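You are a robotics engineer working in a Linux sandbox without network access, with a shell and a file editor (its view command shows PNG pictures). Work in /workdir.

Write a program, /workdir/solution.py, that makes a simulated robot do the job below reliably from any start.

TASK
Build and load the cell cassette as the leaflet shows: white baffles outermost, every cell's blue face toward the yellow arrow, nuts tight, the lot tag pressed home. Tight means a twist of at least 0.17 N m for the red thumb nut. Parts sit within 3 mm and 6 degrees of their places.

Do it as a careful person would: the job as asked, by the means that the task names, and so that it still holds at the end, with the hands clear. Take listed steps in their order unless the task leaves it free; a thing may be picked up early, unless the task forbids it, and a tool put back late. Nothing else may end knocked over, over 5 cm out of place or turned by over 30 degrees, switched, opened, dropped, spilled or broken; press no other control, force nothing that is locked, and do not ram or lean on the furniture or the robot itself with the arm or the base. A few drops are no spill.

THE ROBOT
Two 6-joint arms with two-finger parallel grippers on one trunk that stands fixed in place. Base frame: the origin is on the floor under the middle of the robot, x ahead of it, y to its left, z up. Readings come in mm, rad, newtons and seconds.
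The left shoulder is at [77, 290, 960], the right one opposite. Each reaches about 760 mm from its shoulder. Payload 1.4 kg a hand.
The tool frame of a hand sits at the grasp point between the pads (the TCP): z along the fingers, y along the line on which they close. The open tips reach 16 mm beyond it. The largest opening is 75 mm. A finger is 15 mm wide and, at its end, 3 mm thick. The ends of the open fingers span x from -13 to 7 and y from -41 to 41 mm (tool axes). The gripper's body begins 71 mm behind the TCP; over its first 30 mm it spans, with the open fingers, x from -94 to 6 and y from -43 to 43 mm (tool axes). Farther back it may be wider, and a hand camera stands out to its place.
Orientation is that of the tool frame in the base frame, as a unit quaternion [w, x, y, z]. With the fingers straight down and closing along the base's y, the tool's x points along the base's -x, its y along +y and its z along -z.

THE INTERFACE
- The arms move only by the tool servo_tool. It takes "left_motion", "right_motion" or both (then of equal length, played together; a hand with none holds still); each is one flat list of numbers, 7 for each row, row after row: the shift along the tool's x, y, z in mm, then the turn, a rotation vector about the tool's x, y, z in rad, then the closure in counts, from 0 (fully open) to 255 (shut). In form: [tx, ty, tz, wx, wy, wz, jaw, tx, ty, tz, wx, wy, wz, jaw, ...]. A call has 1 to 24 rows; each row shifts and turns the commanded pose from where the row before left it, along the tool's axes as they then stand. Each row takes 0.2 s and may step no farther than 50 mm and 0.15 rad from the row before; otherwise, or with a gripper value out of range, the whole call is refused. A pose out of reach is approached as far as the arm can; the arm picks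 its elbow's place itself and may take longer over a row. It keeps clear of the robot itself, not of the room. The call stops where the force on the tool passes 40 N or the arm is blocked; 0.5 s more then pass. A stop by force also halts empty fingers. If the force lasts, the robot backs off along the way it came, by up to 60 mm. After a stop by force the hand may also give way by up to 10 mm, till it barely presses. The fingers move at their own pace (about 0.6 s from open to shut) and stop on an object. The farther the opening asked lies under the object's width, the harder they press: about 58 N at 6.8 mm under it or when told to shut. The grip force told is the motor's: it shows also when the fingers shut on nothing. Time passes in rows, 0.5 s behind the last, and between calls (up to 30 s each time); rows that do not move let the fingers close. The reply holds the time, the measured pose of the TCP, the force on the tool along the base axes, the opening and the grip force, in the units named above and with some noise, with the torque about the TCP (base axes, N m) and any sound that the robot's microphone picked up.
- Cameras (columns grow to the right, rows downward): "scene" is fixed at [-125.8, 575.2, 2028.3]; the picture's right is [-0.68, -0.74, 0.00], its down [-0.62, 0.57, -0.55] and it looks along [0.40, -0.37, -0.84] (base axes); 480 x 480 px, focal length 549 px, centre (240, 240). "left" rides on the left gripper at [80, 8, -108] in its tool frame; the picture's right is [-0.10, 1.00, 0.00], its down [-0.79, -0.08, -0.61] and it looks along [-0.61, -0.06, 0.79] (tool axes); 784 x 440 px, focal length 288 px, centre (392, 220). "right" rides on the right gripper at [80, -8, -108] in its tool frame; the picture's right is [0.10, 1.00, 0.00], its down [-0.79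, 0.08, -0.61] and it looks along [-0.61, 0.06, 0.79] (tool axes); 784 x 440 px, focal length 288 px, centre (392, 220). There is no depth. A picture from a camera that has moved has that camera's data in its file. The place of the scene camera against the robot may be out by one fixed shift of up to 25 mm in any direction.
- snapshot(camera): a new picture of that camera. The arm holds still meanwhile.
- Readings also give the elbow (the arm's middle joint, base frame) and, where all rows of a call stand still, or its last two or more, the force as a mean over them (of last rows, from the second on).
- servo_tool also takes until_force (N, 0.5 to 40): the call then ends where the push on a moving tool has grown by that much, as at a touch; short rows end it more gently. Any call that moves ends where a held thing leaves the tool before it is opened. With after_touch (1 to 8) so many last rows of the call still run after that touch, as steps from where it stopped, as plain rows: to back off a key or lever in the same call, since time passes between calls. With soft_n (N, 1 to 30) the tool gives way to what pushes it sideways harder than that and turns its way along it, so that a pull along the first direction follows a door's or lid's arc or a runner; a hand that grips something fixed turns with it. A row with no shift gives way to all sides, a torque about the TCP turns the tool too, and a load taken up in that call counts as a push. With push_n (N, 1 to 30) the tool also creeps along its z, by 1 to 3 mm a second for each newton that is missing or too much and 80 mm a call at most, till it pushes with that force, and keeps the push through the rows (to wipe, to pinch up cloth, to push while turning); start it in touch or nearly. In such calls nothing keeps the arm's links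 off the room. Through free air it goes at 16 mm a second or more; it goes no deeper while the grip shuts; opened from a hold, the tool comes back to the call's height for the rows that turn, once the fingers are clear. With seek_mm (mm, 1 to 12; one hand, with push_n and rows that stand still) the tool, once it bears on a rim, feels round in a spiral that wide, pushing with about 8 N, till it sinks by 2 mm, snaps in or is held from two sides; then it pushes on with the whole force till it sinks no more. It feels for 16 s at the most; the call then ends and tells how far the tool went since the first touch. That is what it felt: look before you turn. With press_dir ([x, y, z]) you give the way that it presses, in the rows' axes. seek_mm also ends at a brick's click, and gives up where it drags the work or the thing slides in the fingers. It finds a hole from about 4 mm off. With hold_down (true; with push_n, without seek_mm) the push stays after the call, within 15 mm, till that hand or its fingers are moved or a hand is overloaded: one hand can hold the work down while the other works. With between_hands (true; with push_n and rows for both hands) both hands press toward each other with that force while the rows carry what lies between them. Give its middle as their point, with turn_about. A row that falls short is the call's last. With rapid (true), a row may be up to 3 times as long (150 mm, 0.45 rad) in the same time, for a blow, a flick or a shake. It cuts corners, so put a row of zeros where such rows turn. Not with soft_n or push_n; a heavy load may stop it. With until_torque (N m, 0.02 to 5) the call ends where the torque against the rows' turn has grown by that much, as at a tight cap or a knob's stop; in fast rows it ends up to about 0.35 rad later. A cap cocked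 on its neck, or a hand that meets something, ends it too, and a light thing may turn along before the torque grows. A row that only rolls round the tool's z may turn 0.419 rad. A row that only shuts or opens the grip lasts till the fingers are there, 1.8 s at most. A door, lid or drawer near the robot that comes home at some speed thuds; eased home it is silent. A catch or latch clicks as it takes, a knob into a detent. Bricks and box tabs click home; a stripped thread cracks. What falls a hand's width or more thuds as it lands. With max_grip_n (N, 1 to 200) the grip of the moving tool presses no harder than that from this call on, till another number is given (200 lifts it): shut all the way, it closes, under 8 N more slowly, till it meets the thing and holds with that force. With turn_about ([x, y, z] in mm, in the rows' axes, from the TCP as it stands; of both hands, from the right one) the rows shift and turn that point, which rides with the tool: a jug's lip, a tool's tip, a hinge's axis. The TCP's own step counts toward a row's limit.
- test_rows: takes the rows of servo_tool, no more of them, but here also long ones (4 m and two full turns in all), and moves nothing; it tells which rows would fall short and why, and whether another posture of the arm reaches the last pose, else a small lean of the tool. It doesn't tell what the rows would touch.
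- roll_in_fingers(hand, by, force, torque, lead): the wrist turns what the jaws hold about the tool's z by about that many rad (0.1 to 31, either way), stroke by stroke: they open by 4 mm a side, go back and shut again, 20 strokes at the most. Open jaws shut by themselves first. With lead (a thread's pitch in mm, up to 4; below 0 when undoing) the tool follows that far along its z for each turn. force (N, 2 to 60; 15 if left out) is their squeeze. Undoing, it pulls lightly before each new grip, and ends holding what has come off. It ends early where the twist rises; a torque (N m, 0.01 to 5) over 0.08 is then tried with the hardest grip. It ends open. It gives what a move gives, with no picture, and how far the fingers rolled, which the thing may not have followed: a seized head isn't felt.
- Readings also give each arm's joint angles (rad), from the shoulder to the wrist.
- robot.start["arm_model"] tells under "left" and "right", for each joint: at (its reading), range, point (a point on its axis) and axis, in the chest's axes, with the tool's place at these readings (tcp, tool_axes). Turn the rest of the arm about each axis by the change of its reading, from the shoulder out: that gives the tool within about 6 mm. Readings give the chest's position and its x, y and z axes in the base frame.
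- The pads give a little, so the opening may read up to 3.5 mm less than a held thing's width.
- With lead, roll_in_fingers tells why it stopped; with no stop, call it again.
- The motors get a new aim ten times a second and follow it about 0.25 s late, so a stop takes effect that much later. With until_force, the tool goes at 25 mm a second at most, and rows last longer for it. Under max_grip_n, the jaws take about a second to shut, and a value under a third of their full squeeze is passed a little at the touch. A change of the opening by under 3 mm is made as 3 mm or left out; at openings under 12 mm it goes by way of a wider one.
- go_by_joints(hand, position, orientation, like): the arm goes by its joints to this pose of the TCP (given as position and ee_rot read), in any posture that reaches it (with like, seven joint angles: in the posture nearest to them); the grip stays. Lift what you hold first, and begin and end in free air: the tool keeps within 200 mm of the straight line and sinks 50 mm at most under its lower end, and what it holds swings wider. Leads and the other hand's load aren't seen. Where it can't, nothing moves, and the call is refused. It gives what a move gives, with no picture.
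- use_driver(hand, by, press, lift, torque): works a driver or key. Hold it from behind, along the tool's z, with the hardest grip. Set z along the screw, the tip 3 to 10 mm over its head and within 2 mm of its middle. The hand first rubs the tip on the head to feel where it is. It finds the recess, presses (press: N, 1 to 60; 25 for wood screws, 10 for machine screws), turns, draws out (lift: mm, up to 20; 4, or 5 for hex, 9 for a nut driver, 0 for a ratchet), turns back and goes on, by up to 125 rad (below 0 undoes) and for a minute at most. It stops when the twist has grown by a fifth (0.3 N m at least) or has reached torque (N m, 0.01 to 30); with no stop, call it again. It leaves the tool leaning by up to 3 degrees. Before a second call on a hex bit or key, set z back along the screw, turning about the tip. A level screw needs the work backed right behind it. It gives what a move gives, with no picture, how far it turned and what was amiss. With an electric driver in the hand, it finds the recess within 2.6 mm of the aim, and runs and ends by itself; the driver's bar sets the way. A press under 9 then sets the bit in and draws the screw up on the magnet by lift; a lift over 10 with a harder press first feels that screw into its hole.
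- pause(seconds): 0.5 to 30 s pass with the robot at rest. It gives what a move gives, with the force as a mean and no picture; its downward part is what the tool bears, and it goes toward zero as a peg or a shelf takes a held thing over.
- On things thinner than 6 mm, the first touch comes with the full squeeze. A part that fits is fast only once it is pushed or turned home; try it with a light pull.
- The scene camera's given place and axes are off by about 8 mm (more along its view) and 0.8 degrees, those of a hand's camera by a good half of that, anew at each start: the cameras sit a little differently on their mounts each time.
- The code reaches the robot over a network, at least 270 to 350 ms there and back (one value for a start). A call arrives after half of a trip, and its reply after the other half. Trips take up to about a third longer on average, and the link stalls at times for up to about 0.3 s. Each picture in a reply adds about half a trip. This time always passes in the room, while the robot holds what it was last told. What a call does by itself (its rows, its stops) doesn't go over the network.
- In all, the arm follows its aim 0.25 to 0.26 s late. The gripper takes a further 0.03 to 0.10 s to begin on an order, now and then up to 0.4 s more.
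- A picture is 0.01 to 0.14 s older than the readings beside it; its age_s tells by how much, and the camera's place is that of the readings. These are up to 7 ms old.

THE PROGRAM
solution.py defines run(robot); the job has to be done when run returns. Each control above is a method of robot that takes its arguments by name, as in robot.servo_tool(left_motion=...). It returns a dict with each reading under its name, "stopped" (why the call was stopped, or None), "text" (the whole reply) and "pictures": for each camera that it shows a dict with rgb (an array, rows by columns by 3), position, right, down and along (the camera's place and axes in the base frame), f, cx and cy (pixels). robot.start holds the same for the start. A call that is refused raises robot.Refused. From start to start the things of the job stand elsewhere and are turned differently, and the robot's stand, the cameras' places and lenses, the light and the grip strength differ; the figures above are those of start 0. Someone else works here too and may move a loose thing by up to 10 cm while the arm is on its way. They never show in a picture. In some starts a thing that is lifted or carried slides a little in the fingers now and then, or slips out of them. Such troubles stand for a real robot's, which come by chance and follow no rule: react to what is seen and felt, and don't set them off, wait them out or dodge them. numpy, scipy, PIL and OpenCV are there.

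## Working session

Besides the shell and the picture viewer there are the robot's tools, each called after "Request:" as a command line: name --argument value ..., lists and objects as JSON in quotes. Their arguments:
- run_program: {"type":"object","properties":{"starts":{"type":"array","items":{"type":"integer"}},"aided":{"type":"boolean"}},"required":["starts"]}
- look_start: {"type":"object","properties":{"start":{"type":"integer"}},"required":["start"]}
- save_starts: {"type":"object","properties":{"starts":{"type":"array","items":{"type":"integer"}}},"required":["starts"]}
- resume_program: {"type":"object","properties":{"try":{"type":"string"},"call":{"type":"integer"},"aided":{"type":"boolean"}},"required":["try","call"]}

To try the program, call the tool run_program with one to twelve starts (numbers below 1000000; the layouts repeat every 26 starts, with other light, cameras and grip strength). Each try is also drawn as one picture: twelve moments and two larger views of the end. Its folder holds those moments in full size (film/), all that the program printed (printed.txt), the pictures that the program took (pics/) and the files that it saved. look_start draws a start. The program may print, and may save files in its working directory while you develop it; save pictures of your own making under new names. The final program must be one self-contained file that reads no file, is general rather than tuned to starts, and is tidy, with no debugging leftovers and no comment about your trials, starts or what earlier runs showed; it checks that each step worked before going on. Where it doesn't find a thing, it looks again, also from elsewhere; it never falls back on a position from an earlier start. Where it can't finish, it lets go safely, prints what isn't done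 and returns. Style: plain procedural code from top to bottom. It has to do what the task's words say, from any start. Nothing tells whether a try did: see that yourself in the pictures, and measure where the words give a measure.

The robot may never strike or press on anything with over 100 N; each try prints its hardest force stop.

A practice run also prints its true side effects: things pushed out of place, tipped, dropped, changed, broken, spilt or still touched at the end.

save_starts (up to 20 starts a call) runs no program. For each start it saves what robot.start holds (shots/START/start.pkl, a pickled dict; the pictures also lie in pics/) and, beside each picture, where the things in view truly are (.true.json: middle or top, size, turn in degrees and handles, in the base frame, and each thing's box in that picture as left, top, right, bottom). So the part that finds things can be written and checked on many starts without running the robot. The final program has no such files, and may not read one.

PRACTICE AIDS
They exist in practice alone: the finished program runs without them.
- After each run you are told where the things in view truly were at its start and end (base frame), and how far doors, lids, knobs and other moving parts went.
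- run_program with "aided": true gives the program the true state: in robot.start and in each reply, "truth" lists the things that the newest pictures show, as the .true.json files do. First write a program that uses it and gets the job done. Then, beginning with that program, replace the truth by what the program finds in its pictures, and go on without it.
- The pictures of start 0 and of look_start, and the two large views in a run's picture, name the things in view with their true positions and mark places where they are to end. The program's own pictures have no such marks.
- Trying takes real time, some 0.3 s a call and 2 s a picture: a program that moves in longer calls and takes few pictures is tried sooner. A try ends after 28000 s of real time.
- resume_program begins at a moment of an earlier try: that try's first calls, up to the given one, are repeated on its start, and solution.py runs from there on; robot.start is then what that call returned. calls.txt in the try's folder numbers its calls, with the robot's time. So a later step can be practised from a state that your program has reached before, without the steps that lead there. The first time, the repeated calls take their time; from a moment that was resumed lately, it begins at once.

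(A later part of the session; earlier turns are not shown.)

```bash
cd /workdir && cat src/70_skills.py src/80_job.py; cat dev/st.py dev/mock.py dev/replay_survey.py lg.sh crop.py
```

```text
# ---------------------------------------------------------------- taking and placing

SEARCH = (0, 0, -0.8, 0.8, -0.4, -1.5, 1.5, 0.4, 0, -2.2, 2.2, -1.1, 1.1, 0)
astray = set()


def root(name):
    return lineage(name)[-1]


def look(robot, hand, *parts):
    """Takes a picture and brings all that shows in it up to date, these parts with special care.

    A thing that is not where it was is sought nearby. Returns for each thing whether it was seen.
    """
    view = picture(robot, hand)
    seen = {}
    for holder, name in held.items():
        loosen(name, spread((0.1, 0.1, 0.5), 0.05), shift(*world(holder)[:3, 3]))
        loosen(name, spread(0, (0, 0.5, 0)), world(holder) @ shift(z=6))
        seen[name] = confirm(view, name)
    for name in lying_about(None):
        loosen_on_table(name, 0.6, 0.3)
    seen.update(take_in(view))
    for name in lying_about(None):
        if seen[name] is False and (name in astray or name in map(root, parts) or in_plain_view(view, name)):
            seen[name] = find(view, name, np.inf if name in astray else 130)
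            note("SOUGHT", name, seen[name])
        if seen[name]:
            astray.discard(name)
    seen.update({name: confirm(view, name) for name in parts if name not in seen})
    trace(view, "look")
    return seen


def in_plain_view(view, name):
    eye = world(view["hand"] + " eye")[:3, 3]
    whole = len(exposed(name, eye, [name])["at"])
    return len(visible(view, name)["at"]) > 0.6 * whole and norm(eye - world(name)[:3, 3]) < 330


def inspect(robot, name, distance=60, tries=3):
    """Looks at a thing from up to so many different sides. Returns whether it was seen."""
    middle, used = carry(world(name), (shape[name]["low"] + shape[name]["high"]) / 2), []
    for hand, tool in viewpoints(middle, distance + shape[name]["high"][2] / 2):
        if len(used) < tries and all(stride(tool, other) > 200 for other in used):
            used.append(tool)
            park(robot, OTHER[hand])
            travel(robot, hand, tool)
            if look(robot, hand, name)[name]:
                return True
    return False


def offset(name, pose):
    """The twist from a pose to where a thing is, in the pose's axes."""
    return untwist(inverse(pose) @ world(name))


def back_off(robot, hand):
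    tool = world(hand)
    follow(robot, hand, straight(hand, tool, ABOVE @ tool) + straight(hand, ABOVE @ tool, ABOVE @ tool @ STAND_OFF), 14)


def grip(robot, hand, name, hold, how):
    """Shuts the hand on a thing. Raises LookupError if it has moved or the opening comes out wrong."""
    planned = world(name) @ hold

    def aim_anew():
        if look(robot, hand, name)[name] is False:
            astray.add(name)
        if name in astray or stride(planned, world(name) @ hold) > 40:
            raise LookupError(name + " is not where it was")
        return world(name) @ hold

    park(robot, OTHER[hand])
    closure[hand] = counts(how["jaws"])
    travel(robot, hand, ABOVE @ planned @ STAND_OFF)
    tool = aim_anew()
    slide(robot, hand, shift(z=8) @ ABOVE @ tool)
    arrive(robot, hand, ABOVE @ tool, 1.2, 2)
    slide(robot, hand, aim_anew(), 7)
    rest(robot, hand)
    note("at grasp", name, offset(hand, world(name) @ hold) * (1, 1, 1, 57, 57, 57))
    if norm(offset(hand, world(name) @ hold)[:3]) < 6:
        set_jaws(robot, hand, 0, max_grip_n=200)
        note("shut", opening[hand])
    if not -2.5 < opening[hand] - how["width"] < 2:
        set_jaws(robot, hand, how["jaws"])
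        back_off(robot, hand)
        raise LookupError("no grip on " + name)


def pick(robot, hand, name, hold):
    how = HANDLING[kind(name)]
    grip(robot, hand, name, hold, how)
    slip = untwist(inverse(world(hand)) @ world(name) @ hold) * (1, 0, 1, 0, 1, 0)
    put(name, hand, twist(slip) @ inverse(hold), IN_GRIP, world(hand))
    held[hand] = name
    slide(robot, hand, shift(z=how["lift"]) @ world(hand), 7)
    check_hold(robot, hand)
    note("in hand", untwist(local[name] @ hold) * (1, 1, 1, 57, 57, 57))


def is_empty(hand):
    return opening[hand] < 0.5 * HANDLING[kind(held[hand])]["width"]


def check_hold(robot, hand):
    if is_empty(hand):
        raise LookupError(held[hand] + " has slipped out")
    if not look(robot, hand)[held[hand]]:
        note("POOR HOLD", held[hand])


def release(robot, hand, holder, pose):
    """Opens the hand on a thing that should now have this pose in that holder. Returns whether it is seen."""
    name = held.pop(hand)
    bear(robot, hand)
    set_jaws(robot, hand, HANDLING[kind(name)]["jaws"])
    put(name, holder, pose, spread(1.0, 0.7) * (holder is not None))
    if holder is None:
        loosen_on_table(name, 4, 4)
    back_off(robot, hand)
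    return look(robot, hand, name)[name] or inspect(robot, name)


def set_down(robot, hand, spot):
    name = held[hand]
    travel(robot, hand, ABOVE @ spot @ inverse(local[name]))
    check_hold(robot, hand)
    arrive(robot, hand, shift(z=10) @ spot @ inverse(local[name]), 1.5, 2)
    slide(robot, hand, shift(z=-3) @ spot @ inverse(local[name]), 4)
    rest(robot, hand)
    if not release(robot, hand, None, spot):
        astray.add(name)


def misses(name, seat):
    """How far each tip of a thing is from its place in a seat on the base, in the seat's axes."""
    tips = HANDLING[kind(name)]["tips"]
    return carry(inverse(world("base") @ seat) @ world(name), tips) - tips


def height(name, seat):
    return misses(name, seat)[:, 2].max()


def over(name, seat, z):
    """The tool pose that holds a thing this high over its seat."""
    return world("base") @ shift(z=z) @ seat @ inverse(local[name])


def dip(robot, hand, name, seat, nearer):
    """Lines the held thing up over its seat and lets it touch down lightly. Returns whether it has entered.

    The camera is least sure along its line of sight, so the aim can be shifted along that.
    """
    how = HANDLING[kind(name)]
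    sight = carry(inverse(world("base") @ seat), world(hand + " eye")[:3, 3])[:2]
    goal = seat @ shift(*nearer * sight / max(norm(sight), 40))
    for _ in range(3):
        arrive(robot, hand, over(name, goal, how["entry"] + 3.5), 0.8 * how["slack"].min(), 3)
        check_hold(robot, hand)
        note("hover", name, nearer, misses(name, goal).ravel())
        if norm(misses(name, goal)[:, :2] / how["slack"]).max() < 1.1:
            break
    if norm(misses(name, goal)[:, :2] / how["slack"]).max() > 3:
        return False
    slide(robot, hand, over(name, goal, max(how["entry"] - 8, how["depth"] - 3)), 3)
    rest(robot, hand)
    check_hold(robot, hand)
    note("dip", name, misses(name, seat).ravel(), state["reply"][hand + "_ft_force"])
    sunk = how["entry"] - height(name, seat)
    return sunk > min(3.0, (how["entry"] - how["depth"]) / 4) and norm(misses(name, seat)[:, :2]).max() < 3.5


def lower(robot, hand, name, seat):
    """Lets the held thing down into its seat step by step, and jiggles it under a light push where it catches."""
    depth, caught = HANDLING[kind(name)]["depth"], 0
    while caught < 5:
        goal = max(height(name, seat) - 11, depth - 4)
        slide(robot, hand, over(name, seat, goal), 5)
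        if goal < depth or height(name, seat) > goal + 6:
            rest(robot, hand)
            check_hold(robot, hand)
            note("down", name, misses(name, seat).ravel(), state["reply"][hand + "_ft_force"])
            if height(name, seat) < depth + 2.2:
                return True
            if height(name, seat) > goal + 5:
                caught += 1
                t, level = np.linspace(0, 2 * math.pi, 60), height(name, seat) - 4
                sway = np.c_[np.sin(2 * t), np.sin(3 * t), np.sin(5 * t) / 200] * (2 + caught)
                poses = [over(name, seat @ shift(x, y) @ turn(Z, yaw), level) for x, y, yaw in sway]
                follow(robot, hand, joints_for(hand, np.array(poses)), 5)
                note("jiggled", name, misses(name, seat).ravel())
    return False


def push_in(robot, hand, name, seat):
    """Pushes the held tag into its fit far enough for it to stand."""
    for forces in ((8, 16), (16, 22), (20, 26)):
        for force in forces + (3,):
            bear(robot, hand, (0, 0, -force))
        loosen(name, IN_GRIP, world(hand))
        loosen(hand, spread(1.5, 0.3))
        check_hold(robot, hand)
        note("pushed", forces, misses(name, seat).ravel())
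        if norm(misses(name, seat)[0, :2]) > 3:
            return False
        if height(name, seat) < 6:
            return True
    return height(name, seat) < HANDLING["tag"]["depth"] + 0.8


def insert(robot, hand, name, seat):
    """Puts the held part into its seat. Returns whether it went in; if not, it is still held."""
    how = HANDLING[kind(name)]
    travel(robot, hand, over(name, seat, how["entry"] + 14))
    check_hold(robot, hand)
    for nearer in SEARCH:
        if dip(robot, hand, name, seat, nearer) and (push_in if name == "tag" else lower)(robot, hand, name, seat):
            return True
        slide(robot, hand, shift(z=how["entry"] + 8 - height(name, seat)) @ world(hand))
    return False


def in_seat(name, seat):
    miss, upright = misses(name, seat), (inverse(seat) @ local[name])[2, 2] > math.cos(5 * DEG)
    note("IN SEAT", name, miss.ravel(), upright)
    return parent[name] == "base" and upright and abs(miss[:, :2]).max() < 2.3 \
        and -2.5 < height(name, seat) < HANDLING[kind(name)]["depth"] + 2.5


def press_home(robot):
    """Takes the standing tag from above and presses it down until it is seen to be home."""
    for force in (30, 35, 36):
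        way = plan("tag", TAG_PRESS, open_grasps("tag", TAG_PRESS), world("tag")[None], 0)
        if way is None:
            return False
        hand = way[1]
        grip(robot, hand, "tag", way[2], TAG_PRESS)
        for share in (0.4, 0.75, 1, 1, 0.4, 0):
            bear(robot, hand, (0, 0, -force * share))
            note("press", force * share, offset(hand, world("tag") @ way[2])[:3], state["reply"][hand + "_ft_force"])
        set_jaws(robot, hand, TAG_PRESS["jaws"])
        put("tag", "base", shift(z=1) @ mounted["tag"], spread((0.25, 0.25, 3), 0.5))
        back_off(robot, hand)
        seen = look(robot, hand, "tag")["tag"] or inspect(robot, "tag")
        note("PRESSED", seen, misses("tag", mounted["tag"]))
        if seen and height("tag", mounted["tag"]) < 0.9:
            return True
    return False


def wrench(robot, hand):
    """Twists the gripped nut with a set torque for as long as it yields slowly. Returns whether it has stopped."""
    turned = []
    for _ in range(20):
        before = world(hand)
        bear(robot, hand, torque=(0, 0, -400))
        turned.append(heading(before @ inverse(world(hand))))
        note("wrench", turned[-1] * 1000, state["reply"][hand + "_moment"], state["reply"][hand + "_ft_force"])
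        if len(turned) > 2 and not 0.008 < sum(turned[-2:]) < 0.05:
            break
    twisting = state["reply"][hand + "_moment"][2]
    bear(robot, hand)
    return sum(turned[-2:]) <= 0.008 and twisting > 0.24


def tighten(robot, name, hand, holds):
    """Runs a nut down in strokes with a grip so light that it slips at the end, then twists it tight."""
    seat, jaws = mounted[name], HANDLING["nut"]["jaws"]

    def tools(z):
        return world("base") @ shift(z=height(name, seat) + z) @ seat @ holds

    park(robot, OTHER[hand])
    closure[hand] = counts(jaws)
    travel(robot, hand, ABOVE @ tools(0)[0])
    look(robot, hand, name)
    slide(robot, hand, tools(0)[0], 7)
    for _ in range(1800 // len(holds)):
        loosen(name, spread((0.05, 0.05, 0.5), 0.05))
        if look(robot, hand, name)["base"] is False or stride(world(hand), tools(0)[0]) > 25:
            break
        if norm(offset(hand, tools(0)[0])[:3]) > 1.5:
            arrive(robot, hand, tools(0)[0], 1.5, 2)
        if height(name, seat) < 0.9:
            set_jaws(robot, hand, 0, max_grip_n=45)
            tight = opening[hand] > 21 and wrench(robot, hand)
            set_jaws(robot, hand, jaws)
            if tight:
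                back_off(robot, hand)
                return True
        set_jaws(robot, hand, 0, max_grip_n=9)
        follow(robot, hand, joints_for(hand, tools(-2)), 40)
        note("stroke", height(name, seat), opening[hand], offset(hand, tools(0)[-1])[:3], state["reply"][hand + "_moment"][2])
        set_jaws(robot, hand, jaws)
        follow(robot, hand, joints_for(hand, tools(0)[::-1]), 40)
        learn_droop(hand, 0.5)
    back_off(robot, hand)
    return False


# ---------------------------------------------------------------- the job

HALF_TURN = turn(Z, math.pi)


def seats(name):
    """The poses on the base that a part may take and that no other part has taken."""
    ends = {"tag": [shift(*TAG_HOLE, 16)], "bar": [shift(z=76)],
            "end plate": [shift(k * STUD, 0, 10) for k in (-1, 1)],
            "nut": [shift(k * STUD, 0, 86) for k in (-1, 1)],
            "comb": [turn(Z, a) @ shift(0, -66.5, 54) for a in (0, math.pi)],
            "baffle": [shift(k * PITCH, 0, 10) for k in (-4, 4)],
            "cell": [shift(k * PITCH, 0, 10) for k in range(-3, 4)]}[kind(name)]
    turns = {"tag": 24, "nut": 24, "comb": 1, "cell": 1}.get(kind(name), 2)
    taken = [local[n][:3, 3] for n in shape if parent[n] == "base" and kind(n) == kind(name) and n != name]
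    return np.array([pose @ turn(Z, 2 * math.pi * k / turns) for pose in ends for k in range(turns)
                     if all(norm(pose[:3, 3] - at) > 10 for at in taken)])
import glob,pickle,gzip,sys,time,os,json
_src=''.join(open(f).read() for f in sorted(glob.glob('/workdir/src/*.py')))
exec(compile(_src,'src','exec'))
_h=open('/workdir/dev/hooks.py').read()
exec(_h[_h.index('_EXTRA'):_h.index('def checkpoint')]); exec(open('/workdir/dev/lib.py').read().split('\n',2)[2])
def cp(run,label):
    _load(pickle.load(open(sorted(glob.glob(f'/workdir/runs/{run}/cp_*_{label}.pkl'))[-1],'rb')))
    if 'table' not in state:
        c=np.concatenate([footprint(n,world(n)) for n in THINGS]); state['table']=c.min(0),c.max(0)
_J={}
def rgb_of(run,pic):
    if run not in _J: _J[run]=[(f,json.load(open(f))) for f in sorted(glob.glob(f'/workdir/runs/{run}/pics/*t.json'))]
    f=min(_J[run],key=lambda fj:norm(np.array(fj[1]['position'])-pic['position'])+100*norm(np.array(fj[1]['along'])-pic['along']))[0]
    return cv2.imread(f[:-4]+'png')[...,::-1].copy()
def st(run,call):
    f=glob.glob(f'/workdir/runs/{run}/st_{call:04d}_*.gz')[0]; d=pickle.load(gzip.open(f)); _load(d); h,w=d['args']
    pic=dict(d['pic']); pic['rgb']=rgb_of(run,pic); v=make_view(h,pic,w); v['rgb']=pic['rgb']; return v
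def where(n):
    m=world(n)@inverse(LYING.get(kind(n),np.eye(4))); return (*m[:2,3].round().astype(int).tolist(),round(heading(m)/DEG))
import sys,os,pickle,glob
os.makedirs('/tmp/mock',exist_ok=True); os.chdir('/tmp/mock')
exec(compile(open('/workdir/solution.py').read(),'solution.py','exec'))
st=pickle.load(open('/workdir/shots/0/start.pkl','rb')); S=pickle.load(open('/workdir/runs/012_start0/log.pkl','rb'))
class M:
    start=st; Refused=KeyError; n=0
    P={h:read_pose(st,h) for h in HANDS}; w={h:75. for h in HANDS}
    def rep(s):
        o={'stopped':None,'text':'','time_s':0}
        for h in HANDS:
            q=Rotation.from_matrix(s.P[h][:3,:3]).as_quat(); o[h+'_position']=s.P[h][:3,3]; o[h+'_ee_rot']=q[[3,0,1,2]]; o[h+'_grip_width']=s.w[h]
        return o
    def servo_tool(s,**k):
        for h in HANDS:
            R=np.array(k.get(h+'_motion',[])).reshape(-1,7); assert len(R)<=24
            for r in R: assert norm(r[:3])<=50 and norm(r[3:6])<=.15,r; s.P[h]=s.P[h]@twist(r[:6]); s.w[h]=75*(1-r[6]/255)
        return s.rep()
    def pause(s,**k): return s.rep()
    def snapshot(s,camera):
        s.n+=1; return {'text':'','pictures':{camera:S[(2,3,1,0)[s.n%4-1]+4*(camera=='right')]}}
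run(M())
exec(open('/workdir/dev/st.py').read())
VERB=int(sys.argv[1])
for run in sys.argv[2:]:
    k=int(run.split('start')[1]); s0=start(k); reset(s0); shots=[]
    for f in sorted(glob.glob(f'runs/{run}/st_*.gz'))[2:10]:
        d=pickle.load(gzip.open(f)); h,w=d['args']; pic=dict(d['pic']); pic['rgb']=rgb_of(run,pic); shots.append((h,pic,w))
        find_missing(make_view(h,pic,w))
    VERB=1; print(review(shots)); VERB=int(sys.argv[1])
    T={t['name']:t for f in glob.glob(f'shots/{k%26}/pics/*.true.json') for t in (lambda j:j if isinstance(j,list) else j['things'])(json.load(open(f)))}
    print(k,{n:where(n) for n in THINGS if n in shape},'base err',(carry(world('base'),(-13,0,0))[:2]-T['cassette base']['centre'][:2]).round(),[(arm_error[h][:9]/DEG).round(1) for h in HANDS])
#!/bin/bash
# lg.sh run [from] [to]: log without fit/find lines
awk -v a=${2:-0} -v b=${3:-99999} '$1>=a && $1<=b' runs/$1/log.txt | grep -v -e ' fit ' -e ' find ' | sed -E 's/ +/ /g; s/\[ /[/g; s/np.int64//g' | cut -c1-${W:-150}
"""crop.py half-width cx cy run:call ...  -> v/a.png (overlay coordinates, 1568x880)"""
import sys
from PIL import Image
h,cx,cy=map(int,sys.argv[1:4]); fs=sys.argv[4:]; c=min(4,len(fs))
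W=Image.new('RGB',(c*400,300*((len(fs)+c-1)//c)))
for i,a in enumerate(fs):
    if ':' in a: r,a=a.split(':')
    W.paste(Image.open(f'runs/{r}/ov_{int(a):04d}.jpg').crop((cx-h,cy-h*3//4,cx+h,cy+h*3//4)).resize((400,300),Image.LANCZOS),((i%c)*400,(i//c)*300))
W.save('v/a.png')
```

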